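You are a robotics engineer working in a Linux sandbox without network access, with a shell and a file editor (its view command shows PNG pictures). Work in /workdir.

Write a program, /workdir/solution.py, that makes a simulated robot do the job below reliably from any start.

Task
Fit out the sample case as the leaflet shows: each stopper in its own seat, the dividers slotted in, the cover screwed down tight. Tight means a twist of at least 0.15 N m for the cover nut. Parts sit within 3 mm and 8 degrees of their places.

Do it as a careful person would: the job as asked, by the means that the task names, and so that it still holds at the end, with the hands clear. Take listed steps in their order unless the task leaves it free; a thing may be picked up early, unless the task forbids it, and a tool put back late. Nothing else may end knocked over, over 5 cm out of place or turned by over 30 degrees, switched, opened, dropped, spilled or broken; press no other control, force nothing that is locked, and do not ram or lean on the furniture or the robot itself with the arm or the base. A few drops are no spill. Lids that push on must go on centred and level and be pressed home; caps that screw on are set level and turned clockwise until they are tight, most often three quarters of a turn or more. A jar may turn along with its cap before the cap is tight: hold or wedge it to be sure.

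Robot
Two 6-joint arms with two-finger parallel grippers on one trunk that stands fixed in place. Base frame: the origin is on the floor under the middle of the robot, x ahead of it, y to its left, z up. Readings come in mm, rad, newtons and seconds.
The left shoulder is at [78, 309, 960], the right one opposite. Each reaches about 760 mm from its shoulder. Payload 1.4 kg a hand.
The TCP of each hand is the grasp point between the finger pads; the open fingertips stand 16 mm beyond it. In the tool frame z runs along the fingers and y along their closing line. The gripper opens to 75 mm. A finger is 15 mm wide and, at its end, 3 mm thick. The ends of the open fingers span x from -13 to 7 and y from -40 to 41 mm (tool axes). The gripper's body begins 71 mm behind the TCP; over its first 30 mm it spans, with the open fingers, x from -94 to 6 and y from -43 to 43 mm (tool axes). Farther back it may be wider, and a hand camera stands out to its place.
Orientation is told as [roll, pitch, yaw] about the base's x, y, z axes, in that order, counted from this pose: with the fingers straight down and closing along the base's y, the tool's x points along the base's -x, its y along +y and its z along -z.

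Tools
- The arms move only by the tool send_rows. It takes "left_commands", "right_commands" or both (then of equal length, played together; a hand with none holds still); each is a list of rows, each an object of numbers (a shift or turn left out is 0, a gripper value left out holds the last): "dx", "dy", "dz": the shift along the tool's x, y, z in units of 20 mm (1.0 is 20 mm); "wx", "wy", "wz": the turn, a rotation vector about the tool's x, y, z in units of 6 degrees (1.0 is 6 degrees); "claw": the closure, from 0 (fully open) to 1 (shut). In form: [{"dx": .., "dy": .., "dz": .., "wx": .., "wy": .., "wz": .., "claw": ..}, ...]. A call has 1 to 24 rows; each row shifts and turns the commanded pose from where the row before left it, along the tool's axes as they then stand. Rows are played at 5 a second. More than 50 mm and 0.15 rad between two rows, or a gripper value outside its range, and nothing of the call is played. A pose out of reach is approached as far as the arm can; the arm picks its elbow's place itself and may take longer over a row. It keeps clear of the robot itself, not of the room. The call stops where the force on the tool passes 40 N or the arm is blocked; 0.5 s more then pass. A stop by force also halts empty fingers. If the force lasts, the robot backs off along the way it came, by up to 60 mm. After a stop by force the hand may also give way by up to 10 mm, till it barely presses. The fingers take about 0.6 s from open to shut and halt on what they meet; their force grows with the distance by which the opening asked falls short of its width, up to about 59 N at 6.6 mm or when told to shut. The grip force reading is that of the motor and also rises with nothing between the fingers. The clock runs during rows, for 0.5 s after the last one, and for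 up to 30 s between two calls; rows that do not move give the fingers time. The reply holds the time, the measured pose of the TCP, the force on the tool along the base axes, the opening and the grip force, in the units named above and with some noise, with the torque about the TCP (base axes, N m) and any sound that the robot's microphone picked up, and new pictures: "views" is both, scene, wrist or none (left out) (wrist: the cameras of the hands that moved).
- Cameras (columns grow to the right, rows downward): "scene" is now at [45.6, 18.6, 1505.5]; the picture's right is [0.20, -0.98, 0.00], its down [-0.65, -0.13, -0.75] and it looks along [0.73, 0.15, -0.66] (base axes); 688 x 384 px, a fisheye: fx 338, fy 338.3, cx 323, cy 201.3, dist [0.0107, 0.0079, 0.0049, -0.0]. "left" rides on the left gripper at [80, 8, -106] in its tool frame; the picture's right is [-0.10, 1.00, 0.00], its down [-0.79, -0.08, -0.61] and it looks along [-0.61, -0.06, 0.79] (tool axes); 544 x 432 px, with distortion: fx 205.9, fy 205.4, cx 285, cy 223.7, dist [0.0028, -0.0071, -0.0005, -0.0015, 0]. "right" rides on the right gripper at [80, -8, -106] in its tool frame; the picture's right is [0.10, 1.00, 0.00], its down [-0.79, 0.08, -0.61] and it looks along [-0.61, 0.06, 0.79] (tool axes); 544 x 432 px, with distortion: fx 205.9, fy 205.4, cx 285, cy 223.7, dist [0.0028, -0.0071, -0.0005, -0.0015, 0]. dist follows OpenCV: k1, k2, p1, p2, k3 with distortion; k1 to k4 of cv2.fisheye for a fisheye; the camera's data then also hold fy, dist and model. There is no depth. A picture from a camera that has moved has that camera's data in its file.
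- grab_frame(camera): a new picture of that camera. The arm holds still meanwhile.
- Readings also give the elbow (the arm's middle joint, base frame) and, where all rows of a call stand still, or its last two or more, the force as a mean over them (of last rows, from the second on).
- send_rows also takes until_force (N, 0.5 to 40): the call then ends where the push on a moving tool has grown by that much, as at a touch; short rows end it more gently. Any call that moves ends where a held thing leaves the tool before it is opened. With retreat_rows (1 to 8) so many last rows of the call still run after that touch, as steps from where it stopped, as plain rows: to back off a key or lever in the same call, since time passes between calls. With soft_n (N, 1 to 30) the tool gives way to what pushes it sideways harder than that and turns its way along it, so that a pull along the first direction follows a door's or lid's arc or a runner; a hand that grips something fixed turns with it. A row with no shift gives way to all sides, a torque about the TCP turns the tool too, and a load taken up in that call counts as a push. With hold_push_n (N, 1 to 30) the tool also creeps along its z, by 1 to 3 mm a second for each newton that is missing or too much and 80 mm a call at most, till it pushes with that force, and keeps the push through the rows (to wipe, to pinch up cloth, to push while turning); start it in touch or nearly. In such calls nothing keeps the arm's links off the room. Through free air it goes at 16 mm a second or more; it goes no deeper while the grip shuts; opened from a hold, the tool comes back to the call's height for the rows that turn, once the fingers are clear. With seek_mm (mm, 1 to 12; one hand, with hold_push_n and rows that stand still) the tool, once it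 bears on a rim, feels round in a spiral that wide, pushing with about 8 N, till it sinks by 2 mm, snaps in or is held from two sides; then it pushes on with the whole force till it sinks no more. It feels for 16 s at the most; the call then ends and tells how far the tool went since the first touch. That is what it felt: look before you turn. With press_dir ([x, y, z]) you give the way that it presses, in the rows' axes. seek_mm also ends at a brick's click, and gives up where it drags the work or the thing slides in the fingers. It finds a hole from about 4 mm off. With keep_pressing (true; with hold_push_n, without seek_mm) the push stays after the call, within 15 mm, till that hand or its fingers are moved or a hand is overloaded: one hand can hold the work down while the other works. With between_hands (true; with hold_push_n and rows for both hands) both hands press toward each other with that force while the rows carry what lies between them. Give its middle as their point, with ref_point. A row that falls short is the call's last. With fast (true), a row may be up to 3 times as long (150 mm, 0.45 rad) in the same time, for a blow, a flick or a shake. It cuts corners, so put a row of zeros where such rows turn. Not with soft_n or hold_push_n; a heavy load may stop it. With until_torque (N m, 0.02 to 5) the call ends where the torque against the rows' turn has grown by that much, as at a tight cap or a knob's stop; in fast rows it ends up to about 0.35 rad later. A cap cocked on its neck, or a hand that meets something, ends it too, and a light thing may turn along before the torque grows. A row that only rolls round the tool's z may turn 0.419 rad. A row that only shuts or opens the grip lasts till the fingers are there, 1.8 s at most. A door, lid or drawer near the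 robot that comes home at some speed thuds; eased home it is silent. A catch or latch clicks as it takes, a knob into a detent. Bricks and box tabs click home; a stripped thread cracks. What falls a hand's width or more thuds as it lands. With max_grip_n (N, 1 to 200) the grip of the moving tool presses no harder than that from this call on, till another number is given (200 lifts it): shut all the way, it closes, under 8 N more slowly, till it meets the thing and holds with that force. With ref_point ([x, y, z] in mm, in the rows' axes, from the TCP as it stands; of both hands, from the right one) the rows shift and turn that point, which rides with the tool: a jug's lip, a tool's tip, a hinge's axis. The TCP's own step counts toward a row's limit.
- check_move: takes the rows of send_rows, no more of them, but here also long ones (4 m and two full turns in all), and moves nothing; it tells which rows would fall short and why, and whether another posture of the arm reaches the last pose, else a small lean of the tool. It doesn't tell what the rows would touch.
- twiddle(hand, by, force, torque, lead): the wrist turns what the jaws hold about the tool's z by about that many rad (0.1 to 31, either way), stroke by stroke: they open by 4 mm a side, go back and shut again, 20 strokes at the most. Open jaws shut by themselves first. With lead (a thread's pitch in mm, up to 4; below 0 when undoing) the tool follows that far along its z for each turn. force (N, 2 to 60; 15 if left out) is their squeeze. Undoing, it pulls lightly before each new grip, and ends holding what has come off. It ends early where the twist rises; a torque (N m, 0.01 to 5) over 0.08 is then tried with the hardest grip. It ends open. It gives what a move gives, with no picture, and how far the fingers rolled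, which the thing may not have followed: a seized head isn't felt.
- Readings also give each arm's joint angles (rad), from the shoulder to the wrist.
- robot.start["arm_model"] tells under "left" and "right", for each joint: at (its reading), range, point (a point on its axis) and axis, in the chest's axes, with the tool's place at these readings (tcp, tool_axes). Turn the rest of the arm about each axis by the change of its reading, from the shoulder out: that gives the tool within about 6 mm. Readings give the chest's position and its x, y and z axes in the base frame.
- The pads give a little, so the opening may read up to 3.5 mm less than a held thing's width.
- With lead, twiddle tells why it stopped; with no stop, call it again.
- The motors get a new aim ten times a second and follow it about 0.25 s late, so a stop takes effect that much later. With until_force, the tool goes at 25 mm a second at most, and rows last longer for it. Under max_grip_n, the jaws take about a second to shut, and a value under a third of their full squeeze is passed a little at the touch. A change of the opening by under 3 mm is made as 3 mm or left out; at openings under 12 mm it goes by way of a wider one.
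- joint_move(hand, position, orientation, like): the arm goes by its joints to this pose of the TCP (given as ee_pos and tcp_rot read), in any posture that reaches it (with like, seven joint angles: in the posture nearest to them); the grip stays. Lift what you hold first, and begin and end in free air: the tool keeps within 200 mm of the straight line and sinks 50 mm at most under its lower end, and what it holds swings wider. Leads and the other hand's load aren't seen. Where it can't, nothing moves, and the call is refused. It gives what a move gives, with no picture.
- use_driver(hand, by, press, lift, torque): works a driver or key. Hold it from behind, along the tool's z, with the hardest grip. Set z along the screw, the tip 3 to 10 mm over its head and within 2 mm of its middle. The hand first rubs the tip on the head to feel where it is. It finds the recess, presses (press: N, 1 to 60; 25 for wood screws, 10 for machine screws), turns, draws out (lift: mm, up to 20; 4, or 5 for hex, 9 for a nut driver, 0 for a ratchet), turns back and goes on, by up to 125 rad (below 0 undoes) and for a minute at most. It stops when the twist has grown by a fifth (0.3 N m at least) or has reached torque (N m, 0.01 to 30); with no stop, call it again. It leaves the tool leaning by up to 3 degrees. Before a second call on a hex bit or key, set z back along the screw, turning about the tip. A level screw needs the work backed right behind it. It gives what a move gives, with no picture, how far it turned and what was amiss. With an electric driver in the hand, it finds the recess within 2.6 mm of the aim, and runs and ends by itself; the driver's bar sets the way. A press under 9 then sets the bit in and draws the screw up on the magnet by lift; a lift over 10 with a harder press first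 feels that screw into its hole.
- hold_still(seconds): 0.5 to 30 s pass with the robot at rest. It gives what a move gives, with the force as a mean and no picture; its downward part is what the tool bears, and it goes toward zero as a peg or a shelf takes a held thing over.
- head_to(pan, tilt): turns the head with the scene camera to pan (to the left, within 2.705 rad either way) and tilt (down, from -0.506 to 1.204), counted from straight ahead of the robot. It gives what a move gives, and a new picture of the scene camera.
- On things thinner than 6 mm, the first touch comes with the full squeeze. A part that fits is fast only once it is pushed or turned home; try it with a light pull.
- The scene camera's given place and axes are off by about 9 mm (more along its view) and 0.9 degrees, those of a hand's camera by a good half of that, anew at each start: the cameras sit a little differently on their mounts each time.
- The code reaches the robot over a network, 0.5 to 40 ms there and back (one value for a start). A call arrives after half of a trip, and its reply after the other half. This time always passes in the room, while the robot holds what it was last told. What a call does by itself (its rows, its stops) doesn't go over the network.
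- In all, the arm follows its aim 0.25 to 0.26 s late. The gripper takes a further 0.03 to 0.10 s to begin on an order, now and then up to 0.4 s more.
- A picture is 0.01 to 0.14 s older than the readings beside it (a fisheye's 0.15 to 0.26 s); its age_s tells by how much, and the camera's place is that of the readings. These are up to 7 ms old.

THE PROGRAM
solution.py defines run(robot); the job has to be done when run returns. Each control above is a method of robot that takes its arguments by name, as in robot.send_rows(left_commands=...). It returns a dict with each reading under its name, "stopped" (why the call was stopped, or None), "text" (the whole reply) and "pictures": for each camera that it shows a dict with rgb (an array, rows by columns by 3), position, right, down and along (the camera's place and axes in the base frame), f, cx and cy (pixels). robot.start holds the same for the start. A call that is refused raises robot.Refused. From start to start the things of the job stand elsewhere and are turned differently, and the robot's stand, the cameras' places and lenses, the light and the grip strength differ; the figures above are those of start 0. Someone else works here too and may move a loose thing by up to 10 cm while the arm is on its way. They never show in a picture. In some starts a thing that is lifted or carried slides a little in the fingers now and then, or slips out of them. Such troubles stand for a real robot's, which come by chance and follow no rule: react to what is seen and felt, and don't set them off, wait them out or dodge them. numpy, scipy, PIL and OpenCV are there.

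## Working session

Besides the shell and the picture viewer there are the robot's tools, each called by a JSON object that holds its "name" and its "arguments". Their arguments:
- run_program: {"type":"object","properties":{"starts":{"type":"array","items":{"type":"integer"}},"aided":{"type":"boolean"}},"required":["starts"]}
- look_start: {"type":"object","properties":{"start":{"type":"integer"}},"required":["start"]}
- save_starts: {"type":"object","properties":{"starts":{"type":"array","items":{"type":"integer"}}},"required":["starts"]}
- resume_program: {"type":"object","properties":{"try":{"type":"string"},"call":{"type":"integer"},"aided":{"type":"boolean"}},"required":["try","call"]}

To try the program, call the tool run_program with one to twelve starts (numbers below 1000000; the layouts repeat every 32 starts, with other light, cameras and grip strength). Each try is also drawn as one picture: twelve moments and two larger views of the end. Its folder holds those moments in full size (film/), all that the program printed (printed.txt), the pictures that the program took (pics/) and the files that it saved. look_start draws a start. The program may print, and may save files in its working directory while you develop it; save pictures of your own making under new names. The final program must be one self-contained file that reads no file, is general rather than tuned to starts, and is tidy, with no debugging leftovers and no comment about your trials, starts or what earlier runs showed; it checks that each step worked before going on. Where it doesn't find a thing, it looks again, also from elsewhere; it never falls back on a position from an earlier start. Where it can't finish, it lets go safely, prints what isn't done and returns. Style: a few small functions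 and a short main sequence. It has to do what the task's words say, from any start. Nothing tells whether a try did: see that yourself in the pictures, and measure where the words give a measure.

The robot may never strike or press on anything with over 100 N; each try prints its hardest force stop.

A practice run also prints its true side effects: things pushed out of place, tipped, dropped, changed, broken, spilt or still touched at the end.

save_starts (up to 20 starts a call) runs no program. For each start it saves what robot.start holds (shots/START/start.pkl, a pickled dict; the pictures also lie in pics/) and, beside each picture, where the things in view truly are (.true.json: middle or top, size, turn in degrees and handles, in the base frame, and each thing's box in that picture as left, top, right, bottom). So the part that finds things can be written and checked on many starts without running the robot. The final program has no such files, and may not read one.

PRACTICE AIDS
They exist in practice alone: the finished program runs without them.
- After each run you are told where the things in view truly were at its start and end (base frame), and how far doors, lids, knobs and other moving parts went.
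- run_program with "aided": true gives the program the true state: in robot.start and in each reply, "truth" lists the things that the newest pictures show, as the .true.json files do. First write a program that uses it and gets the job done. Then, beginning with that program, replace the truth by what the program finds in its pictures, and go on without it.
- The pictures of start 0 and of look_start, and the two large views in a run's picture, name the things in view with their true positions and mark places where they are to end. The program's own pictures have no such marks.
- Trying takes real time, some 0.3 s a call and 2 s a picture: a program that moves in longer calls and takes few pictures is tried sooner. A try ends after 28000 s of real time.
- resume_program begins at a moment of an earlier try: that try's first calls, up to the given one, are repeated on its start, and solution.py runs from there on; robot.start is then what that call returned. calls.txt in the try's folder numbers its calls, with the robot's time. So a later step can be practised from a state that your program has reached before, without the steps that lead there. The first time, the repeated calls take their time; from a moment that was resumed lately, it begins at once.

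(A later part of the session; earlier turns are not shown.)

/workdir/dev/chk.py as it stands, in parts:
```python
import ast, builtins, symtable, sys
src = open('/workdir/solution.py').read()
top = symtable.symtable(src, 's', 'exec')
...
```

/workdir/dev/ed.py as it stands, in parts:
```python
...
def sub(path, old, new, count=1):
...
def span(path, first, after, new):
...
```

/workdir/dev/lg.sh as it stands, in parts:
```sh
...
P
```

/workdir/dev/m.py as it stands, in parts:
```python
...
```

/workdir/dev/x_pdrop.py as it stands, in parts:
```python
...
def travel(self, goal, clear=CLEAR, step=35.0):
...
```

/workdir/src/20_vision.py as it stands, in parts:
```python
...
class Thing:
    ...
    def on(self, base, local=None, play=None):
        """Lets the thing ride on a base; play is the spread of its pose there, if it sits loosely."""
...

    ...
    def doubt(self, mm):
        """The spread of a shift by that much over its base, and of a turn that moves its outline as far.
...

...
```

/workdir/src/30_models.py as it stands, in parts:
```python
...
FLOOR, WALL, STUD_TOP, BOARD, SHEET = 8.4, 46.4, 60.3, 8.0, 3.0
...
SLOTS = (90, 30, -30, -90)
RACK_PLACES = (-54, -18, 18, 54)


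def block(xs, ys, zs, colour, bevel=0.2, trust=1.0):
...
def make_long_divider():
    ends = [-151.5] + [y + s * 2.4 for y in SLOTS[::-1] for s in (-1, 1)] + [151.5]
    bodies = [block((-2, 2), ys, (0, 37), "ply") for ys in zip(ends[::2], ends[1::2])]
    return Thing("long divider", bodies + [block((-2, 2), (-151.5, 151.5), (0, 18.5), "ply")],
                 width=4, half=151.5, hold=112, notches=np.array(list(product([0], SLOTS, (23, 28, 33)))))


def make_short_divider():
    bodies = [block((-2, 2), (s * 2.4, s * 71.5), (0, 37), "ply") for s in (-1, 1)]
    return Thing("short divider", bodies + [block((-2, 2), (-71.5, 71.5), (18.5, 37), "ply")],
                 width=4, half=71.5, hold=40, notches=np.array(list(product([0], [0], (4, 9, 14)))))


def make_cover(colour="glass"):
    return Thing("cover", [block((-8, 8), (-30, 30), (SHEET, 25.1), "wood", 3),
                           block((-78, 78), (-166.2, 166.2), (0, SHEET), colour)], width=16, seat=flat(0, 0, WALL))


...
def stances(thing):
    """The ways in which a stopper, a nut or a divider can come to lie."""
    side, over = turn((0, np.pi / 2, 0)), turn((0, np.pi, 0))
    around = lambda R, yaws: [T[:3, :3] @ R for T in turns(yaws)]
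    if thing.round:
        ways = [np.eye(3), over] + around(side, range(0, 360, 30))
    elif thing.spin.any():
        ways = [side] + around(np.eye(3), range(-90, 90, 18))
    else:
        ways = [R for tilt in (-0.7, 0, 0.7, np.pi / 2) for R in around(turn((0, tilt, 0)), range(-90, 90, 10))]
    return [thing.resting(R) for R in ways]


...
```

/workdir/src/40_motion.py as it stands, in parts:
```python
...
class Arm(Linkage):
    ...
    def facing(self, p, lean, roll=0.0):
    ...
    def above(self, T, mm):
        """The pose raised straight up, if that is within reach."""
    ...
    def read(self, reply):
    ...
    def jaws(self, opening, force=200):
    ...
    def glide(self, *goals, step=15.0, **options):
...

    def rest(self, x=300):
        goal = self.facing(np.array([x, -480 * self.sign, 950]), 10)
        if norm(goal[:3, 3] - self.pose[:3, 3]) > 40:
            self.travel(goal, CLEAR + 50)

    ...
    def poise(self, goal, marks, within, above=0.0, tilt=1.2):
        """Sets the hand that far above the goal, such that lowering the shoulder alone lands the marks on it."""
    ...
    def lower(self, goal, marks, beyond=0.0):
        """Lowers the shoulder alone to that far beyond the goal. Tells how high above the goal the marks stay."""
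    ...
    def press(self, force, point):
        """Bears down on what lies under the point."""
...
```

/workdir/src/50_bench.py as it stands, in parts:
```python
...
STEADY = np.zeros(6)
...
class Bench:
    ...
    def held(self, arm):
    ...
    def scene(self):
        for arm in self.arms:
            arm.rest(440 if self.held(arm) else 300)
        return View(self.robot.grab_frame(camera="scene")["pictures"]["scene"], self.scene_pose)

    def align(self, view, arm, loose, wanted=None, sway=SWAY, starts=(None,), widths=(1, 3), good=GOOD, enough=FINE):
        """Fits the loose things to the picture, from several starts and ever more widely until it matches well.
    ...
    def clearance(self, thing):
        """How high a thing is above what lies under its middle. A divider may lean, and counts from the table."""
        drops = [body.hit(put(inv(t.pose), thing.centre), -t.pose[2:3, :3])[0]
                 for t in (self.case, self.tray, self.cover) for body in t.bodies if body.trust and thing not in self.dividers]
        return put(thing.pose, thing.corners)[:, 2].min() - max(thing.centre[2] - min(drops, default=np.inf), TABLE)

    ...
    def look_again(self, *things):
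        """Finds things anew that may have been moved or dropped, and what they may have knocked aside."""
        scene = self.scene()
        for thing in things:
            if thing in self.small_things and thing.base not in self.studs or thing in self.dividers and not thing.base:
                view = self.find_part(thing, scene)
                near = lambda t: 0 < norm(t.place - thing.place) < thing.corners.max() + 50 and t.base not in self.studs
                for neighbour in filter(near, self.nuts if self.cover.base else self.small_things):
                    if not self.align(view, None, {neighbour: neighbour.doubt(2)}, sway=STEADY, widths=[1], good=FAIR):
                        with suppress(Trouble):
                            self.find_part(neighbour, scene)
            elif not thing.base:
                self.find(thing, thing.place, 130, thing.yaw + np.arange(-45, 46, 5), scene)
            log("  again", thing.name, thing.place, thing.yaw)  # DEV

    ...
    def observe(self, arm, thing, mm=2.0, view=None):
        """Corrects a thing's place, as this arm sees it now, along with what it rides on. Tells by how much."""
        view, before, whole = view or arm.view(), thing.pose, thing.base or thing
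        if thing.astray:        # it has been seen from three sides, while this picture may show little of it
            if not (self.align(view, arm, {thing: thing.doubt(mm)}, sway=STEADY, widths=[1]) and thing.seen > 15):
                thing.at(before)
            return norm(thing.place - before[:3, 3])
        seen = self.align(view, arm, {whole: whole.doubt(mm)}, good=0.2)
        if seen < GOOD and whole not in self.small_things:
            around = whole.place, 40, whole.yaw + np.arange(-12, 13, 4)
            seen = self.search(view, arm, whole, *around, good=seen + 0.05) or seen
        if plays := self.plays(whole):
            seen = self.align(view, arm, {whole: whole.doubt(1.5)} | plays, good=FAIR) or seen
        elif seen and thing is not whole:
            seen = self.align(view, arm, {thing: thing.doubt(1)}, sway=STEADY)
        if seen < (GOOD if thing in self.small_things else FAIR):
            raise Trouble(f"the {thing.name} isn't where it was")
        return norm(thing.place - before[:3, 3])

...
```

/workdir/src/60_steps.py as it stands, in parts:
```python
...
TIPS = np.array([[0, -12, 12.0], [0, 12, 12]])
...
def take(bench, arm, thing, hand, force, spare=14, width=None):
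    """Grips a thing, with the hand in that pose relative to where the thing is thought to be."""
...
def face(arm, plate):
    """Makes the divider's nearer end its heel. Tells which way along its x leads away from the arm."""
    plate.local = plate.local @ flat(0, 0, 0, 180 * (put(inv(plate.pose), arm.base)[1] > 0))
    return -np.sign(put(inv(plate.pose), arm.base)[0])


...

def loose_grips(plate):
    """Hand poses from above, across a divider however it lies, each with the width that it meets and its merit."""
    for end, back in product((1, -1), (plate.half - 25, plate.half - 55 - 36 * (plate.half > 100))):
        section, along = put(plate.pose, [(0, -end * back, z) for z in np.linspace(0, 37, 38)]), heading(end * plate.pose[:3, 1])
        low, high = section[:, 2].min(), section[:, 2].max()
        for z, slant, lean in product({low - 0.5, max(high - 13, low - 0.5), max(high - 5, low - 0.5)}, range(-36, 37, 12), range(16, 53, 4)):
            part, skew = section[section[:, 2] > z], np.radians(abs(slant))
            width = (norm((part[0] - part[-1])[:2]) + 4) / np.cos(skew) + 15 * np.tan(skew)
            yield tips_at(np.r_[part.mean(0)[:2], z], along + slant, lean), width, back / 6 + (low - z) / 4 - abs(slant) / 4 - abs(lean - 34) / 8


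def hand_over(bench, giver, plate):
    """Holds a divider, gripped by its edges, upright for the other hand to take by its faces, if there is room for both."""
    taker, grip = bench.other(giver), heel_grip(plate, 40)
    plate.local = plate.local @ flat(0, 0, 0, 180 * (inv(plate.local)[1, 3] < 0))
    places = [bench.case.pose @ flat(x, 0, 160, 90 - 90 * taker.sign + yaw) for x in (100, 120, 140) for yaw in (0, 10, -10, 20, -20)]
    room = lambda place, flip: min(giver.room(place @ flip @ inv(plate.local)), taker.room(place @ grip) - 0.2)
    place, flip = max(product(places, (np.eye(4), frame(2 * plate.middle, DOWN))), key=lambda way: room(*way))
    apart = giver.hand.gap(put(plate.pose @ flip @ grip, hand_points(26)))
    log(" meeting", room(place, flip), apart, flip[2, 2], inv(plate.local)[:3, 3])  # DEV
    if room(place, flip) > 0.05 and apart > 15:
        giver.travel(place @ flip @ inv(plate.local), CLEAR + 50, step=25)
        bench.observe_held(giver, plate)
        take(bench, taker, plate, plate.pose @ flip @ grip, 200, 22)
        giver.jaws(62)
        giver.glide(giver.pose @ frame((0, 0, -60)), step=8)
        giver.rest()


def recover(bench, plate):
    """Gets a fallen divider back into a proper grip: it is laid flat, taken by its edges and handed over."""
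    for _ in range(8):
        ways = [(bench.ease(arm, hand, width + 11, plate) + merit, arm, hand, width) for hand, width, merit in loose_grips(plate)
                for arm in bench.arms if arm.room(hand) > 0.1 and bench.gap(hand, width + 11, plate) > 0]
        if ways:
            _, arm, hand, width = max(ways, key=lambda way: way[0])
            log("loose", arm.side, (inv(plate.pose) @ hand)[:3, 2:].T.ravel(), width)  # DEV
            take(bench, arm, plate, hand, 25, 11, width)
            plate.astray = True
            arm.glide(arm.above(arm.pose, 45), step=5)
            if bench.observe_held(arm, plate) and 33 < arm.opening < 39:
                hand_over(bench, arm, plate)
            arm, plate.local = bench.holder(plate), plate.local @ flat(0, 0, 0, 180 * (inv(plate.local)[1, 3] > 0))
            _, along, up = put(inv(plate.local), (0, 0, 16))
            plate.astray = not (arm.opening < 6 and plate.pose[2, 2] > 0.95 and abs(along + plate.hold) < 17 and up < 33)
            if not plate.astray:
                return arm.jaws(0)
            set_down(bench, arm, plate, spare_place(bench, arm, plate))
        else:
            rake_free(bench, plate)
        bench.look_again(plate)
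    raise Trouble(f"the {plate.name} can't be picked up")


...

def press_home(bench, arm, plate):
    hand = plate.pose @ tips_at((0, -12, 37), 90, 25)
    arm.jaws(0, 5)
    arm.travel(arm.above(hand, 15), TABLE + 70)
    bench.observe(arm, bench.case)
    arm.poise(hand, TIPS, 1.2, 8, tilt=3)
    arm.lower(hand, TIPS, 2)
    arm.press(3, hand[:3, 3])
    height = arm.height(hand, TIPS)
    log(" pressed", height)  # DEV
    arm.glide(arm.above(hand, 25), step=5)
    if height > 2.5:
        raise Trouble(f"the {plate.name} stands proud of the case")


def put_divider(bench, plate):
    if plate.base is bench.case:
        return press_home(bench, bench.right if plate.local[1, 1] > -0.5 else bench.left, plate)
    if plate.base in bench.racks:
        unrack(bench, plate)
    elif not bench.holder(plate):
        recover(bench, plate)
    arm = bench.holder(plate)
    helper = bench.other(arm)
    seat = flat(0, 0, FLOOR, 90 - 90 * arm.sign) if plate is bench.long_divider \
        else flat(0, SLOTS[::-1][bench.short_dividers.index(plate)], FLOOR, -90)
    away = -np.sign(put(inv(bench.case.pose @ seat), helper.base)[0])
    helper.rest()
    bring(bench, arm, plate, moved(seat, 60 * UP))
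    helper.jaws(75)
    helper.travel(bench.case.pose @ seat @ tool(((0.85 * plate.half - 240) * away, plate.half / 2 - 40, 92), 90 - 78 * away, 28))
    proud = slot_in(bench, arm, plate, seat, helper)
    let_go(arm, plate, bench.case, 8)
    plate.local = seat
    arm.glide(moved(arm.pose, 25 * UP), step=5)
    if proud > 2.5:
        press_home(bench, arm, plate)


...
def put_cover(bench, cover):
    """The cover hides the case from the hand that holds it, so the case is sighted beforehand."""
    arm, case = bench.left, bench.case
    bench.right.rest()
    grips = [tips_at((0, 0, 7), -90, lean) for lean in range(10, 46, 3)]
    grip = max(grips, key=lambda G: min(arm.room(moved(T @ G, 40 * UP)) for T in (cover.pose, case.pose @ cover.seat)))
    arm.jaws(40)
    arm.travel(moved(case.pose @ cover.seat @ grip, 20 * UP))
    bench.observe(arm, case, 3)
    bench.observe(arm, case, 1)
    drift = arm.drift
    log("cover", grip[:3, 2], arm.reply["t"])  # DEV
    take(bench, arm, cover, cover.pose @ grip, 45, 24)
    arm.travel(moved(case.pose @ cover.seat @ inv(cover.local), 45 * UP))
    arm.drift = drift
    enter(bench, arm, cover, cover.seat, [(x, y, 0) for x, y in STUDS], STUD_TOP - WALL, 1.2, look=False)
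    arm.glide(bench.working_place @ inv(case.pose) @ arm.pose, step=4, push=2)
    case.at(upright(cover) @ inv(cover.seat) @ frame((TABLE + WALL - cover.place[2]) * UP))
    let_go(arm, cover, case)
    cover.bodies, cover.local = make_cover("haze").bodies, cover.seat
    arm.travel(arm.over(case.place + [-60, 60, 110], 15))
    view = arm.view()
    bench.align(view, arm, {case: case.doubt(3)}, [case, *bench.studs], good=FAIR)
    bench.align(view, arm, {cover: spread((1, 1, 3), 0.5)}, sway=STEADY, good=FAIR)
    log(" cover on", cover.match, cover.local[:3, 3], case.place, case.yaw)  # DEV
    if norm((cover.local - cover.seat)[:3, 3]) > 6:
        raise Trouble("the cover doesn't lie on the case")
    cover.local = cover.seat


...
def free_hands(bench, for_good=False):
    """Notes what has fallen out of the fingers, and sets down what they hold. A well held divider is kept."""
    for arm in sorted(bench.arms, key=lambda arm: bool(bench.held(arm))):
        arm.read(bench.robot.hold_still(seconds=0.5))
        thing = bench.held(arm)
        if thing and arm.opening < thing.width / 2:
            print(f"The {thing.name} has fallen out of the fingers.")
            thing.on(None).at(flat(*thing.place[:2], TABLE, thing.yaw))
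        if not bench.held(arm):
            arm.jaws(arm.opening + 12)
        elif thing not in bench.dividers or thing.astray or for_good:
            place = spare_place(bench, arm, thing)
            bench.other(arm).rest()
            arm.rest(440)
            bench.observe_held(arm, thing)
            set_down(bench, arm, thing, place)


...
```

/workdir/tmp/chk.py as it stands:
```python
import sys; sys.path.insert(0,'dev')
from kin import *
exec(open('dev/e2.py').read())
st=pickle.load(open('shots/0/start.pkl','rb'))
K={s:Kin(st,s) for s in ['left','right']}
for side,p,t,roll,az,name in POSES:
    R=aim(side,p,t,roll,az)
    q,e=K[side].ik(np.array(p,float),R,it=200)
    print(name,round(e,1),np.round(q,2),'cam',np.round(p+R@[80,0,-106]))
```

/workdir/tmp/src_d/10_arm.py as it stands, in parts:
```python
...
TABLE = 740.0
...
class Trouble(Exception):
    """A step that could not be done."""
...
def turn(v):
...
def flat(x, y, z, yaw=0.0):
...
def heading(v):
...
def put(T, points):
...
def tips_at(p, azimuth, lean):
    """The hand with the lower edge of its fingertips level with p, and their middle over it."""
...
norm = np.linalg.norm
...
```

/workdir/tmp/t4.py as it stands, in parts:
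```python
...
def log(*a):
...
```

```bash
cd /workdir && for d in runs/039_* runs/040_* runs/043_*; do echo "== $d"; tail -n 2 $d/printed.txt | cut -c1-220; done; cat dev/hooks.py dev/full.py dev/x_pdrop.py; cat dev/b4.py tmp/t4.py; cat dev/build.sh
```

```text
== runs/039_start1
Trouble: the plastic-top stopper isn't where it was.
Not done: the plastic-top stopper seated; the wood-top stopper seated; the jar bung seated; the metal-top stopper seated; the tapered flask cork seated; the long divider slotted in; the long rack turned back; a short div
== runs/039_start3
Trouble: the cover nut isn't to be seen.
Not done: a nut set aside; the case drawn near; the long wine cork seated; the natural wine cork seated; the fat sparkling cork seated; the dark granule cork seated; the short wine cork seated; the plastic-top stopper se
== runs/039_start6
Trouble: the long wine cork isn't where it was.
Not done: the long wine cork seated; the natural wine cork seated; the fat sparkling cork seated; the dark granule cork seated; the short wine cork seated; the plastic-top stopper seated; the wood-top stopper seated; the
== runs/039_start7
Trouble: the plastic-top stopper has slid in the fingers.
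Not done: the plastic-top stopper seated; the wood-top stopper seated; the jar bung seated; the metal-top stopper seated; the tapered flask cork seated; the long divider slotted in; the long rack turned back; a short div
== runs/040_start1
Trouble: the short divider has slid in the fingers.
The case is fitted out and its cover is screwed down.
== runs/040_start3
Trouble: the short wine cork isn't to be seen.
Not done: the short wine cork seated; the plastic-top stopper seated; the wood-top stopper seated; the jar bung seated; the metal-top stopper seated; the tapered flask cork seated; the long divider slotted in; the long r
== runs/040_start6
Trouble: the cover isn't where it was.
Not done: the cover laid on; a nut screwed tight; a nut screwed tight; a nut screwed tight; a nut screwed tight; the case pushed back
== runs/040_start7
Trouble: the right arm can't reach [ 782. -250.  760.].
Not done: the short rack turned back; the cover laid on; a nut screwed tight; a nut screwed tight; a nut screwed tight; a nut screwed tight; the case pushed back
== runs/043_start39
Trouble: the short divider isn't where it was.
Not done: a short divider slotted in; a short divider slotted in; a short divider slotted in; a short divider slotted in; the short rack turned back; the cover laid on; a nut screwed tight; a nut screwed tight; a nut scr
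== runs/043_start51
Trouble: the fingers don't get down to the cover nut.
The case is fitted out and its cover is screwed down.
== runs/043_start58
Trouble: the cover nut isn't to be seen.
Not done: a nut screwed tight
== runs/043_start59
Trouble: the short divider isn't to be seen.
CRASH


# ---- dev only
import pickle, time, os, re
_T0 = time.time()
np.set_printoptions(suppress=True, precision=2, linewidth=200)
_LOG = open("log.txt", "w"); _N = [0]; SAVE = [True]
def log(*a):
    print(*[("%.2f" % x if isinstance(x, (float, np.floating)) else x) for x in a], file=_LOG, flush=True)
def show(view, things, wanted, match):
    _N[0] += 1
    log("  [%03d] fit" % _N[0], ",".join(t.name[:10] for t in wanted[:1]), "%.2f" % match, "n=%d" % sum(t.seen for t in wanted))
    if SAVE[0]:
        k = 2
        im = cv2.resize((255 * (view.rgb[:, :, ::-1] / 255) ** 0.8).astype(np.uint8), None, fx=k, fy=k, interpolation=cv2.INTER_CUBIC)
        try:
            for u in view.pixels(view.outlines(things, wanted, 4.0)[0]):
                cv2.circle(im, tuple(np.int32((u + .5) * k * 16 - 8)), 14, (255, 255, 0), -1, cv2.LINE_AA, 4)
        except Exception as e: pass
        cv2.imwrite("f%03d.jpg" % _N[0], im if view.parts[0].data["model"] == "fisheye" else im[::-1, ::-1], [1, 88])
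def snap(b, arm, wanted): show(arm.view(), b.things + [arm.hand], wanted, 0)
def truth(robot, name, camera="scene"):
    t = robot.grab_frame(camera=camera).get("truth") or []
    return [(np.round(x["centre"], 1), x["yaw"]) for x in t if name in x["name"]]
def extra(r): return [l for l in r['text'].split('\n') if not l.startswith(('left_', 'right_', 'chest', 'head', 't:'))]
TRUTH = {}
class Counted:
    def __init__(self, robot, n=0): self.r, self.n, self.start, self.Refused, self.t = robot, n, robot.start, robot.Refused, 0
    def __getattr__(self, k):
        def f(**a):
            self.n += 1
            r = getattr(self.r, k)(**a)
            self.t = r.get("t", self.t)
            if r.get("truth"): TRUTH["last"] = r["truth"]
            for l in r["text"].split("\n"):
                if re.search("sound|thud|click|crack|left the|leaves", l, re.I): log("  HEARD", self.t, l[:150])
            return r
        return f
def trouble(b):
    r = b.robot.grab_frame(camera="scene")
    _N[0] += 1; cv2.imwrite("f%03d.jpg" % _N[0], r["pictures"]["scene"]["rgb"][:, :, ::-1]); log("  [%03d] trouble scene" % _N[0])
    for a in b.arms:
        r = b.robot.grab_frame(camera=a.side)
        _N[0] += 1; cv2.imwrite("f%03d.jpg" % _N[0], r["pictures"][a.side]["rgb"][::-1, ::-1, ::-1]); log("  [%03d] trouble" % _N[0], a.side, a.opening)
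    try: save(b, "tr%03d" % _N[0])
    except Exception as e: log("no save", e)
_run, _insist = run, insist
def insist(b, step, *things):
    log("STEP", step.__name__, *[t.name for t in things], b.robot.t, "call", b.robot.n, "real", int(time.time() - _T0))
    ok = _insist(b, step, *things)
    T = TRUTH.get("last", []); c = [x for x in T if x["name"] == "sample case"]
    for t in things:
        if c and t.rides(b.case) and t in b.stoppers + b.short_dividers + [b.long_divider]:
            C = flat(*c[0]["centre"][:2], TABLE, c[0]["yaw"] + 90)
            for x in T:
                p = put(inv(C), x["centre"])
                if x["name"] == t.name and norm(p[:2] - t.local[:2, 3]) < 20: log(" TRUE", p.round(1), "tilt", x["tilt"])
    return ok
def save(b, name):
    for a in b.arms: a.reply = {k: v for k, v in a.reply.items() if k != 'pictures'}
    class P(pickle.Pickler):
        def persistent_id(s, o):
            if o is b.robot: return 'robot'
            if isinstance(o, type) and globals().get(o.__name__) is o and o.__name__ in ('Body', 'Thing', 'Arm', 'Bench', 'View'): return o.__name__
    b.calls = b.robot.n
    with open(name + '.ck', 'wb') as f: P(f).dump(b)
    log('SAVED', name, 'call', b.calls, 't', max(a.reply['t'] for a in b.arms))
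def load(robot, path):
    robot = Counted(robot)
    class U(pickle.Unpickler):
        def persistent_load(s, k): return robot if k == 'robot' else globals()[k]
    b = U(open('/workdir/runs/' + path + '.ck', 'rb')).load(); robot.n = b.calls
    return b
def run(robot):
    import traceback
    try: main(robot)
    except Exception: log('CRASH', traceback.format_exc()[-900:]); print('CRASH')
def renew(b):
    """new models into an old checkpoint"""
    b.case.bodies = make_case(make_stoppers()).bodies
    if not hasattr(b, 'studs'):
        b.studs = [make_stud().on(b.case, flat(x, y, WALL)) for x, y in STUDS]; b.things += b.studs
    for t, n in zip([b.table, b.tray] + b.stoppers + b.nuts + b.short_dividers + [b.long_divider], [make_table(), make_tray()] + make_stoppers() + [make_nut()] * 4 + [make_short_divider()] * 4 + [make_long_divider()]):
        t.bodies = n.bodies
        t.__dict__.update({k: v for k, v in n.__dict__.items() if k not in ("base", "local")})
    for t in b.things + [a.hand for a in b.arms]: t.play = IN_CLIPS if t.base in (b.long_rack, b.short_rack) else None
    b.long_rack.clips = make_rack("", (18, 70), 60, (0,)).clips; b.short_rack.clips = make_rack("", (72, 55), 45, RACK_PLACES).clips
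    b.cover.bodies = make_cover('haze' if b.cover.base is b.case else 'glass').bodies
    return b
DUMP = [40]
def dump(b, view, arm, loose, wanted, sway):
    if not SAVE[0] or DUMP[0] <= 0: return
    DUMP[0] -= 1
    T = b.in_view(arm); ix = lambda t: -1 if t is None else T.index(t) if t in T else -2
    pickle.dump(dict(pic=[v.data for v in view.parts], cam=[v.pose for v in view.parts], things=[(t.name, ix(t.base), t.local, t.pose) for t in T], w=arm and arm.opening,
                     loose={ix(t): s for t, s in loose.items()}, wanted=[ix(t) for t in wanted], sway=sway), open('d%03d.pkl' % _N[0], 'wb'))
def spy(b, thing):
    t = b.robot.grab_frame(camera="scene").get("truth") or []
    t = [x for x in t if x["name"] == thing.name]
    if t:
        x = min(t, key=lambda x: norm(np.array(x["centre"]) - thing.place)); log(" true", np.array(x["centre"]), x["yaw"])
def main(robot):
    robot = Counted(robot)
    _run(robot)
    log("END", robot.t, "real", int(time.time() - _T0))

RNG = [None]; DROPPED = set(); BENCH = [None]
_travel = Arm.travel
def travel(self, goal, clear=CLEAR, step=35.0):
    b = BENCH[0]; t = b.held(self)
    if t is not None and id(t) not in DROPPED and t in b.dividers:
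        DROPPED.add(id(t)); rng = RNG[0]
        self.drift = np.eye(4); self.sync()
        path = self.line([self.raised(self.pose, clear), self.raised(goal, clear), goal], step)
        u = rng.random()
        if u < 0.25: self.glide(self.lifted(PICK[0], rng.uniform(25, 70)))
        else: self.follow(path[:rng.integers(1, len(path) + 1)])
        log("DROP", t.name, t.place, "rack" if u < 0.25 else "")
        self.jaws(self.opening + 10); self.jaws(0, 10)
        b.robot.hold_still(seconds=2)
        raise Trouble("dropped on purpose")
    return _travel(self, goal, clear, step)
Arm.travel = travel
_lifted, PICK = Arm.lifted, [None]
def lifted(self, T, mm):
    if mm == 22: PICK[0] = T
    return _lifted(self, T, mm)
Arm.lifted = lifted
def spy(b, thing):
    t = [x for x in TRUTH.get("last") or [] if x["name"] == thing.name]
    if t:
        x = min(t, key=lambda x: norm(np.array(x["centre"]) - thing.centre)); log(" true", np.array(x["centre"]), "tilt", x["tilt"], "yaw", x["yaw"])
_fs = Bench.find_part
def fs(self, thing, scene):
    v = _fs(self, thing, scene); log(" FOUND", thing.centre.round(), askew(thing, thing.pose), heading(thing.pose[:3, 1])); spy(self, thing); show(v, self.things, [thing], 9); return v
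Bench.find_part = fs
_po = Bench.pick_out
def po(self, view, thing, place):
    _N[0] += 1; self.pk = ([v.data for v in view.parts], [v.pose for v in view.parts], thing, place, TRUTH.get("last")); save(self, "pk%03d" % _N[0]); del self.pk
    SAVE[0] = False
    try: return _po(self, view, thing, place)
    finally: SAVE[0] = True
Bench.pick_out = po
def main(robot):
    robot = Counted(robot); b = BENCH[0] = Bench(robot); RNG[0] = np.random.default_rng(int(time.time() * 1000) % 100000); DUMP[0] = 0
    for name, step, *things in plan(b)[:16] + plan(b)[26:43]:
        if time.time() - _T0 > 3300: break
        insist(b, step, *things)
    log("END", robot.t, "real", int(time.time() - _T0))
exec(open('/workdir/dev/ck.py').read())
import os
def cases(pat='044'):
    for f in sorted(glob.glob(f'/workdir/runs/{pat}*/pk*.ck'),key=lambda f:(os.path.dirname(f),int(f.split('pk')[1][:-3]))):
        b=ck(f); data,poses,thing,place,truth=b.pk
        yield f.split('runs/')[1][:-3],b,Views([View(d,p) for d,p in zip(data,poses)]),thing,place,truth
def one(name):
    b=ck(f'/workdir/runs/{name}.ck'); data,poses,thing,place,truth=b.pk
    return b,Views([View(d,p) for d,p in zip(data,poses)]),thing,place,truth
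def true_of(b,thing,truth):
    T=[x for x in truth if x['name']==thing.name and all(norm(np.array(x['centre'])-t.centre)>22 for t in b.dividers if t is not thing and t.name==thing.name)]
    return T[0] if T else None
if __name__=='__main__':
    for name,b,v,t,place,truth in cases():
        if t in b.dividers and 'start11' not in name:
            x=true_of(b,t,truth); print(name[9:],place[:2].round(),x and int(norm(np.array(x['centre'])[:2]-place[:2])),end='; ')
__name__='x'; exec(open('/workdir/dev/b4.py').read())
ims=[]
def log(*a):
    if 'gain' in a[0]: print(*[np.round(x,2) if not isinstance(x,str) else x for x in a])
for n in ('044_start39/pk250','044_start39/pk784','044_start59/pk553'):
    b,v,t,place,truth=one(n); print(n,true_of(b,t,truth))
    s,p=b.pick_out(v,t,place); print('->',s)
    ims+=[draw(w,b.things,[t],1,(60,60,500,400)) for w in v.parts]
sheet(ims,3)
#!/bin/bash
# usage: dev/build.sh [dev files appended after the source]
cd /workdir; cat src/*.py "$@" > solution.py; python -c "import ast;ast.parse(open('solution.py').read())" && wc -l solution.py
```

```bash
cd /workdir && cp -r src tmp/src_e && cat dev/ck.py dev/dv.py dev/ed.py dev/lg2.sh; grep -n "parts\b" src/*.py | cut -c1-150; echo; grep -n "STEP\|TROUBLE" runs/040_start6/log.txt | tail -12; grep -n "STEP\|TROUBLE" runs/043_start58/log.txt | tail -20; grep "END" runs/04[03]_*/log.txt
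```

```text
exec(open('/workdir/dev/dv.py').read())
def ck(path):
    class U(pickle.Unpickler):
        def persistent_load(s, k): return None if k == 'robot' else globals()[k]
    return U(open(path, 'rb')).load()
import glob,pickle,sys,time
import numpy as np
np.set_printoptions(suppress=True,precision=2,linewidth=200)
for f in sorted(glob.glob('/workdir/src/*.py')): exec(compile(open(f).read(),f,'exec'))
def draw(view,things,wanted,k=2,box=None,gamma=0.8,flip=True):
    im=cv2.resize((255*(view.rgb[:,:,::-1]/255)**gamma).astype(np.uint8),None,fx=k,fy=k,interpolation=cv2.INTER_CUBIC)
    P=view.outlines(things,wanted,3.0)[0]
    for u in view.pixels(P): cv2.circle(im,tuple(np.int32((u+.5)*k*16-8)),int(14),(255,255,0),-1,cv2.LINE_AA,4)
    if box: im=im[int(box[1]*k):int(box[3]*k),int(box[0]*k):int(box[2]*k)]
    return im[::-1,::-1].copy() if flip else im
def sheet(ims,cols,out='/workdir/tmp/a.png'):
    H=max(i.shape[0] for i in ims);W=max(i.shape[1] for i in ims)
    ims=[cv2.copyMakeBorder(i,0,H-i.shape[0],0,W-i.shape[1],0) for i in ims]
    while len(ims)%cols: ims.append(ims[0]*0)
    cv2.imwrite(out,np.vstack([np.hstack(ims[i:i+cols]) for i in range(0,len(ims),cols)]))
def log(*a): pass
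def show(*a): pass
def dump(*a): pass
def catalogue():
    st = make_stoppers()
    L = [make_table(), make_tray(), make_case(st), make_stud(), make_cover(), make_nut(), make_long_divider(), make_short_divider(),
         make_rack("long rack", (18, 70), 60, (0,)), make_rack("short rack", (72, 55), 45, RACK_PLACES), *st]
    return {t.name: t for t in L}
CAT = None
def undump(path):
    import copy
    global CAT
    CAT = CAT or catalogue()
    d = pickle.load(open(path, 'rb')); T = []
    for name, base, local, pose in d['things']:
        t = Thing('hand', hand_bodies(round(d['w'] or 40, 1))) if name == 'hand' else copy.copy(CAT[name])
        T.append(t)
    for t, (name, base, local, pose) in zip(T, d['things']):
        t.base, t.local = (T[base], local) if base >= 0 else (None, pose)
        if name == 'cover' and base >= 0 and T[base].name == 'case': t.bodies = make_cover('haze').bodies
    v = View(d['pic'], d['cam']) if isinstance(d['pic'], dict) else View(d['pic'][0], d['cam'][0]) if len(d['pic']) == 1 else Views([View(*a) for a in zip(d['pic'], d['cam'])])
    hands = [t for t in T if t.name == 'hand']
    hand = min(hands, key=lambda h: norm(h.place - v.pose[:3, 3])) if hands else None
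    return v, T, {T[k]: s for k, s in d['loose'].items()}, [T[k] for k in d['wanted']], hand, d['sway']
A, V, M, N, B, S, H = ['/workdir/' + p for p in ('src/10_arm.py', 'src/20_vision.py', 'src/30_models.py', 'src/40_motion.py', 'src/50_bench.py', 'src/60_steps.py', 'dev/hooks.py')]
def sub(path, old, new, count=1):
    s = open(path).read()
    assert old in s, (path, old[:70])
    assert count == 0 or s.count(old) == count, (s.count(old), old[:70])
    open(path, 'w').write(s.replace(old, new))
def span(path, first, after, new):
    s = open(path).read(); a = s.index(first); b = s.index(after, a + 1) if after else len(s)
    open(path, 'w').write(s[:a] + new + s[b:])
#!/bin/bash
# only steps with trouble, without hints/gains
Q=${Q:-0} W=100000 dev/lg.sh $1 0 100000 | python -c "
import sys,re
T=sys.stdin.read()
T=re.sub(r' \| (hints|again|bare|spot|adjust)[^|\n]*?(?= \||\n| P\d| \d+:)','',T); T=re.sub(r' \| gain \S+ 0 \[[^|\n]*?(?= \||\n| P\d| \d+:)','',T)
T=re.sub(r'(\d\d\.\d)\d',r'\1',T)
for s in T.split('STEP ')[1:]:
    if 'TROUBLE' in s or 'CRASH' in s:
        if not s.startswith('survey'): print('\n'.join(l[:${W:-330}] for l in ('STEP '+s).strip().split('\n')))
"
src/20_vision.py:107:    parts = property(lambda self: [self])
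src/20_vision.py:208:    parts = property(lambda self: self.views)
src/20_vision.py:260:        parts = [np.c_[pull @ T[:3, :3], np.cross(points - T[:3, 3], pull) @ T[:3, :3]] * follows[owner, None]
src/20_vision.py:262:        return (np.hstack(parts) * scale)[:, free]
src/20_vision.py:337:    parts, others = [t for t in things if t.rides(thing)], [t for t in things if not t.rides(thing)]
src/20_vision.py:344:        labels = view.colours(parts, patch)
src/20_vision.py:358:    scores, found = np.mean([gains(part, things, thing, poses, patch, area) for part in view.parts], 0), []
src/50_bench.py:27:        self.parts, self.racks = self.small_things + self.dividers, (self.long_rack, self.short_rack)
src/50_bench.py:122:        others, best = [t.centre for t in self.parts if t is not thing], (0, None)
src/50_bench.py:142:        plate.at(max(plate.pose, plate.pose @ frame(2 * plate.middle, DOWN), key=lambda T: sum(contrast(part, T) for part in view.
src/50_bench.py:149:        for part in view.parts:

912:STEP turn_back long rack 700.40 call 564 real 587
924:STEP put_short_divider short divider 718.40 call 576 real 598
1017:STEP put_short_divider short divider 794.60 call 633 real 713
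1089:STEP put_short_divider short divider 837.80 call 672 real 772
1157:STEP put_short_divider short divider 877.50 call 709 real 828
1319:STEP turn_back short rack 983.30 call 799 real 961
1321:STEP put_cover cover 989.40 call 801 real 965
1348:TROUBLE the cover isn't where it was 1008.80
1387:TROUBLE the cover isn't where it was 1033.90
1426:TROUBLE the cover isn't where it was 1059.00
1465:TROUBLE the cover isn't where it was 1084.10
1504:TROUBLE the cover isn't where it was 1109.20
1371:STEP put_short_divider short divider 989.20 call 755 real 986
1400:TROUBLE the fingers don't get down to the short divider 1010.00
1500:STEP put_short_divider short divider 1075.00 call 821 real 1105
1576:TROUBLE the fingers don't get down to the short divider 1124.40
1767:STEP turn_back short rack 1232.80 call 946 real 1340
1769:STEP put_cover cover 1238.80 call 948 real 1344
1811:TROUBLE the left arm was stopped: stopped in row 5 (left hand): the held thing left the tool; the commanded pose is now the measured one 1272.70
2180:STEP screw_nut cover nut 1488.60 call 1172 real 1719
2326:STEP screw_nut cover nut 1798.00 call 1333 real 2345
2348:TROUBLE the left arm was stopped: stopped in row 6 (left hand): the held thing left the tool; the commanded pose is now the measured one 1816.70
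2366:TROUBLE the cover nut isn't to be seen 1918.30
2384:TROUBLE the cover nut isn't to be seen 2021.20
2402:TROUBLE the cover nut isn't to be seen 2123.70
2420:TROUBLE the cover nut isn't to be seen 2226.50
2438:TROUBLE the cover nut isn't to be seen 2328.60
2456:TROUBLE the cover nut isn't to be seen 2430.70
2472:TROUBLE the cover nut isn't to be seen 2533.90
2477:STEP screw_nut cover nut 2533.90 call 1808 real 2924
2667:STEP screw_nut cover nut 2863.50 call 1989 real 3517
2795:STEP return_case 3162.00 call 2144 real 4109
runs/040_start1/log.txt:END 2942.70 real 3926
runs/040_start3/log.txt:END 638.40 real 455
runs/040_start6/log.txt:END 1119.10 real 1064
runs/040_start7/log.txt:END 1150.80 real 1160
runs/043_start39/log.txt:END 1066.50 real 1008
runs/043_start51/log.txt:END 3358.00 real 5088
runs/043_start58/log.txt:END 3187.80 real 4154
```

```bash
cd /workdir && sed -n 1321,1390p runs/040_start6/log.txt | grep -v "  m " | cut -c1-100 | tr '\n' '|' | cut -c1-1800; echo; echo; sed -n 1769,2180p runs/043_start58/log.txt | grep -v "  m \|nudge\|poise" | cut -c1-100 | tr -s ' ' | tr '\n' '|' | cut -c1-3500
```

```text
STEP put_cover cover 989.40 call 801 real 965|  [372] fit case 0.87 n=525|  [373] fit case 0.86 n=522|cover [ 0.   -0.68 -0.73] 1001.20|  [374] fit cover 0.58 n=220|  [375] fit cover 0.58 n=220|  [376] fit cover 0.49 n=213|  [377] fit cover 0.49 n=213|  spot cover [-0.2  -0.23 -0.29]|  [378] fit cover 0.20 n=234|  [379] fit cover 0.49 n=216|  [380] fit cover 0.06 n=221|  [381] fit cover 0.48 n=217|  [382] fit cover 0.07 n=194|  [383] fit cover 0.42 n=210|TROUBLE the cover isn't where it was 1008.80|  [384] trouble scene|  [385] trouble left 40.10|  [386] trouble right 12.20|SAVED tr386 call 817 t 1008.80|  spot case [ 0.15 -0.   -0.03]|  [387] fit case 0.81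 n=508|  again case [437.42  -4.68 740.  ] -1.19|  spot cover [ 0.27 -0.03 -0.07]|  [388] fit cover 0.95 n=108|  again cover [679.15 294.67 740.  ] 82.75|  [389] fit case 0.86 n=527|  [390] fit case 0.84 n=525|cover [ 0.   -0.68 -0.73] 1026.40|  [391] fit cover 0.61 n=221|  [392] fit cover 0.61 n=221|  [393] fit cover 0.53 n=219|  [394] fit cover 0.53 n=219|  spot cover [-0.19 -0.23 -0.26]|  [395] fit cover 0.23 n=244|  [396] fit cover 0.25 n=235|  [397] fit cover 0.06 n=222|  [398] fit cover 0.52 n=219|  [399] fit cover 0.09 n=205|  [400] fit cover 0.46 n=219|TROUBLE the cover isn't where it was 1033.90|  [401] trouble scene|  [402] trouble left 40.10|  [403] trouble right 24.20|


STEP put_cover cover 1238.80 call 948 real 1344| [521] fit case 0.84 n=505| [522] fit case 0.83 n=503|cover [ 0. -0.64 -0.77] 1250.70| [523] fit cover 0.66 n=173| [524] fit cover 0.66 n=173| [525] fit cover 0.58 n=169| [526] fit cover 0.58 n=169| [527] fit cover 0.60 n=159| [528] fit cover 0.60 n=159| [529] fit cover 0.59 n=163| [530] fit cover 0.59 n=163| gripped 15.80 [-1.35 -0.07 -0.99]| [531] fit cover 0.61 n=150| [532] fit cover 0.58 n=151| HEARD 1271.90 stopped in row 5 (left hand): the held thing left the tool; the commanded pose is no|TROUBLE the left arm was stopped: stopped in row 5 (left hand): the held thing left the tool; the co| [533] trouble scene| [534] trouble left 0.00| [535] trouble right 11.10|SAVED tr535 call 978 t 1272.70| spot case [ 0.14 0.04 -0.03]| [536] fit case 0.85 n=507| again case [436.85 -5.55 740. ] -1.00| spot cover [0.43 0.09 0.05]| [537] fit cover 0.63 n=115| [538] fit cover 0.73 n=115| [539] fit cover 0.17 n=112| [540] fit cover 0.61 n=115| [541] fit cover 0.12 n=111| [542] fit cover 0.44 n=118| again cover [579.33 300.19 740. ] 95.31| [543] fit case 0.86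 n=498| [544] fit case 0.89 n=512|cover [ 0. -0.64 -0.77] 1289.40| [545] fit cover 0.68 n=172| [546] fit cover 0.69 n=172| [547] fit cover 0.55 n=168| [548] fit cover 0.56 n=168| [549] fit cover 0.56 n=159| [550] fit cover 0.55 n=159| gripped 15.80 [1.9 0.36 0.39]| [551] fit cover 0.55 n=148| [552] fit cover 0.56 n=148| [553] fit cover 0.87 n=147| [554] fit cover 0.76 n=147| [555] fit cover 0.88 n=140| [556] fit cover 0.85 n=144| entered 0.89| [557] fit cover 0.87 n=142| [558] fit cover 0.85 n=145| entered 0.69| [559] fit cover 0.88 n=141| [560] fit cover 0.92 n=145| [561] fit cover 0.88 n=145| [562] fit cover 0.92 n=142| entered -8.49| seated [-0.04 -1.56 0.8 ]| [563] fit case 0.80 n=97| [564] fit cover 0.87 n=180| cover on 0.89 [-0.39 -1.29 45.83] [437.29 -6.56 740. ] -1.06|STEP screw_nut cover nut 1488.60 call 1172 real 1719|
```

```bash
cd /workdir && python dev/m.py 040_start6 2 0.7 374 376 && cp tmp/a.png tmp/b.png && python dev/m.py 043_start58 2 0.7 551 555 && python -c "
import cv2,numpy as np
cv2.imwrite('tmp/a.png',np.vstack([cv2.imread('tmp/b.png'),cv2.imread('tmp/a.png')]))"
```

```text
(no output)
```

View /workdir/tmp/a.png

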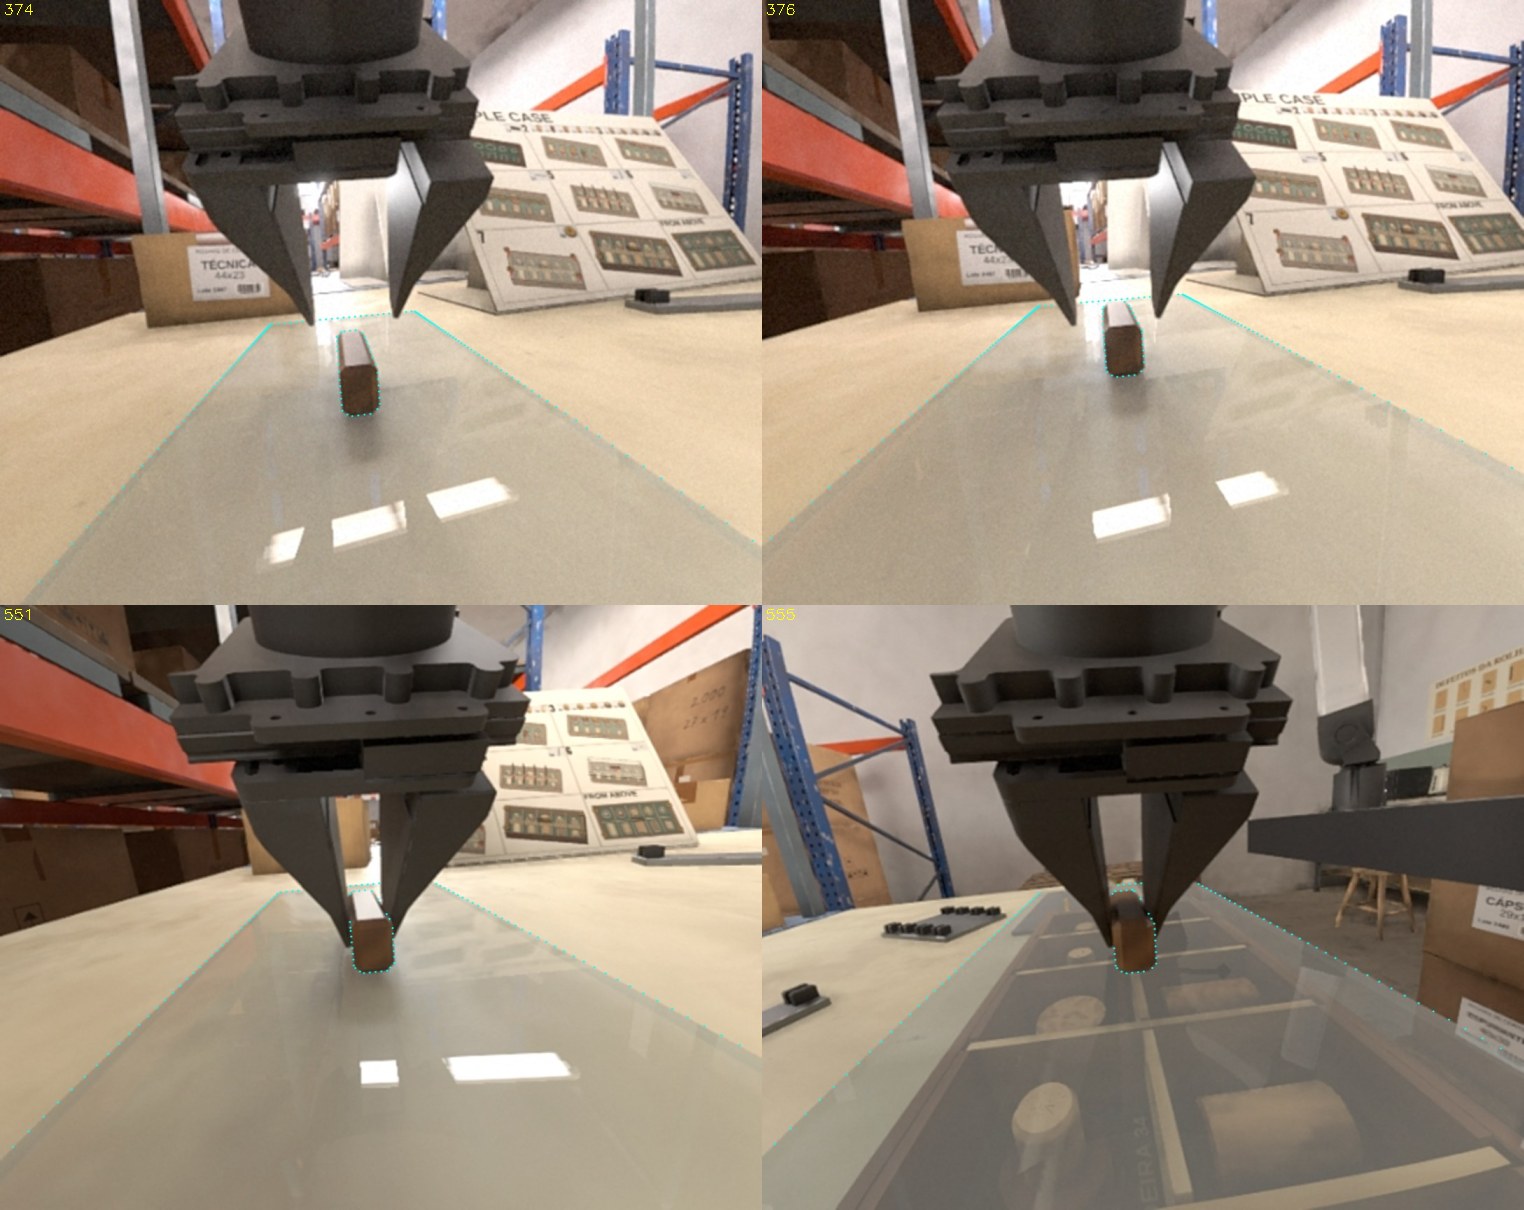

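```bash
cd /workdir && cat > tmp/e.py <<'EOF'
exec(open('dev/ed.py').read())
# rest keeps the lean when laden
sub(N,'''    def rest(self, x=300):
        goal = self.facing(np.array([x, -480 * self.sign, 950]), 10)
''','''    def rest(self, laden=False):
        """Moves the hand out of the way. A laden one stays over the table and keeps its lean."""
        x, lean = (440, np.degrees(np.arccos(-self.pose[2, 2]))) if laden else (300, 10)
        goal = self.facing(np.array([x, -480 * self.sign, 950]), lean)
''')
sub(B,"arm.rest(440 if self.held(arm) else 300)","arm.rest(bool(self.held(arm)))")
sub(S,"arm.rest(440)","arm.rest(laden=True)")
# stances
sub(M,'''    """The ways in which a stopper, a nut or a divider can come to lie."""''','''    """The ways in which a part can come to lie. A divider may lean, and it or the cover may be propped up."""''')
sub(M,'''        ways = [R for tilt in (-0.7, 0, 0.7, np.pi / 2) for R in around(turn((0, tilt, 0)), range(-90, 90, 10))]
''','''        tilts = [turn((0, tilt, 0)) for tilt in thing.tilts]
        tilts += [turn((s * 27 / thing.half, 0, 0)) @ tilts[0] for s in (-1, 1)]
        ways = [R for tilt in tilts for R in around(tilt, range(-90, 90, 10))]
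''')
sub(M,"width=4, half=151.5, hold=112, notches","width=4, half=151.5, hold=112, tilts=TILTS, notches")
sub(M,"width=4, half=71.5, hold=40, notches","width=4, half=71.5, hold=40, tilts=TILTS, notches")
sub(M,"RACK_PLACES = (-54, -18, 18, 54)\n","RACK_PLACES = (-54, -18, 18, 54)\nTILTS = (np.pi / 2, 0, -0.7, 0.7)       # a loose divider lies, stands or leans\n")
sub(M,'''(0, SHEET), colour)], width=16, seat=flat(0, 0, WALL))''','''(0, SHEET), colour, trust=0.5)],
                 width=16, half=166.2, tilts=(0, -0.3, 0.3), seat=flat(0, 0, WALL, 180))''')
sub(B,"self.small_things + self.dividers, (self","[*self.small_things, *self.dividers, self.cover], (self")
sub(B,"or thing in self.dividers and not thing.base:","or thing in self.parts and not thing.base:")
sub(B,'''A divider may lean, and counts from the table."""''','''A large one may lean, and counts from the table."""''')
sub(B,"if body.trust and thing not in self.dividers]","if body.trust and thing in self.small_things]")
sub(B,'''            if not (self.align(view, arm, {thing: thing.doubt(mm)}, sway=STEADY, widths=[1]) and thing.seen > 15):''',
'''            widths = (1, 3) if thing in self.dividers else [1]
            if not (self.align(view, arm, {thing: thing.doubt(mm)}, sway=STEADY, widths=widths) and thing.seen > 15):''')
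span(S,"def loose_grips(plate):","def hand_over(",'''def loose_grips(plate):
    """Hand poses from above, across a divider however it lies, each with the width that it meets and its merit."""
    best, depths = (plate.hold, (5, 13)) if abs(plate.pose[2, 2]) > 0.84 else (46, (5, 13, 37))
    for end, back in product((1, -1), (16, 46, plate.hold)):
        section, along = put(plate.pose, [(0, -end * back, z) for z in np.linspace(0, 37, 38)]), heading(end * plate.pose[:3, 1])
        low, high = section[:, 2].min(), section[:, 2].max()
        for z, slant, lean in product({max(high - depth, low - 0.5) for depth in depths}, range(-36, 37, 12), range(16, 53, 4)):
            part, skew = section[section[:, 2] > z], np.radians(abs(slant))
            width = (norm((part[0] - part[-1])[:2]) + 4) / np.cos(skew) + 15 * np.tan(skew)
            merit = (low - z) / 4 - abs(back - best) / 6 - abs(slant) / 4 - abs(lean - 34) / 8
            yield tips_at(np.r_[part.mean(0)[:2], z], along + slant, lean), width, merit


''')
sub(S,"take(bench, arm, plate, hand, 25, 11, width)","take(bench, arm, plate, hand, 40, 11, width)")
sub(S,"abs(along + plate.hold) < 17 and up < 33)","abs(along + plate.hold) < 12 and 18 < up < 33)")
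span(S,"def press_home(","def put_divider(",'''def press_home(bench, arm, plate):
    hand = lambda: plate.pose @ tips_at((0, -12, 37), 90, 25)
    arm.travel(arm.above(hand(), 15), TABLE + 80)
    arm.jaws(0, 5)
    bench.observe(arm, bench.case)
    if plate.match < 0.25:
        plate.on(None)
        raise Trouble(f"the {plate.name} isn't in its slots")
    arm.poise(hand(), TIPS, 1.2, 8, tilt=3)
    arm.lower(hand(), TIPS, 2)
    arm.press(3, hand()[:3, 3])
    height = arm.height(hand(), TIPS)
    log(" pressed", height, plate.match)  # DEV
    arm.glide(arm.above(hand(), 25), step=5)
    if abs(height + 1) > 3.5:
        raise Trouble(f"the {plate.name} isn't level with the case's rim")


''')
sub(S,'''    grips = [tips_at((0, 0, 7), -90, lean) for lean in range(10, 46, 3)]
''','''    face(arm, cover)
    grips = [tips_at((0, 0, 7), 90, lean) for lean in range(10, 50, 3)]
''')
sub(S,'''"""Makes the divider's nearer end its heel.''','''"""Makes the plate's nearer end its heel.''')
EOF
python tmp/e.py && python dev/chk.py; time python tmp/t4.py 2>&1 | cut -c1-200
```

```text
unused: ['_run', 'extra', 'load', 'os', 'renew', 'snap', 'truth']
unused methods: []
044_start39/pk250 {'name': 'long divider', 'centre': [556.0, 32.0, 742.0], 'size': [303.0, 4.0, 37.0], 'yaw': -104.0, 'tilt': 90, 'foot_top_z': [740.0, 744.0]}
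Traceback (most recent call last):
  File "/workdir/tmp/t4.py", line 7, in <module>
    s,p=b.pick_out(v,t,place); print('->',s)
        ~~~~~~~~~~^^^^^^^^^^^
  File "/workdir/src/50_bench.py", line 124, in pick_out
    for options in spot(view, self.things, thing, place, 80, stances(thing), TABLE + z, count=3)]
                                                             ~~~~~~~^^^^^^^
  File "/workdir/src/30_models.py", line 126, in stances
    tilts = [turn((0, tilt, 0)) for tilt in thing.tilts]
                                            ^^^^^^^^^^^
AttributeError: 'Thing' object has no attribute 'tilts'
real	0m2.971s
user	0m3.873s
sys	0m0.235s
```

```bash
cd /workdir && sed -i 's/^    return U(open(path, .rb.)).load()/    b = U(open(path, "rb")).load()\n    for t in getattr(b, "dividers", []): t.tilts = TILTS\n    return b/' dev/ck.py && time python tmp/t4.py 2>&1 | cut -c1-200
```

```text
044_start39/pk250 {'name': 'long divider', 'centre': [556.0, 32.0, 742.0], 'size': [303.0, 4.0, 37.0], 'yaw': -104.0, 'tilt': 90, 'foot_top_z': [740.0, 744.0]}
-> 0
044_start39/pk784 {'name': 'short divider', 'centre': [542.0, -11.0, 771.0], 'size': [143.0, 4.0, 37.0], 'yaw': -16.0, 'tilt': 93, 'foot_top_z': [740.0, 802.0]}
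  gain 0.07 0.64 [535.28 -16.84 773.12] [ 0.25  0.97 -0.01]
-> 0.6411125445555635
044_start59/pk553 {'name': 'short divider', 'centre': [593.0, -118.0, 769.0], 'size': [143.0, 4.0, 37.0], 'yaw': -21.0, 'tilt': 95, 'foot_top_z': [740.0, 798.0]}
  gain -0.08 0.58 [ 577.63 -143.58  771.14] [ 0.34  0.94 -0.09]
-> 0.5836771586762513
real	0m34.378s
user	0m47.740s
sys	0m0.303s
```

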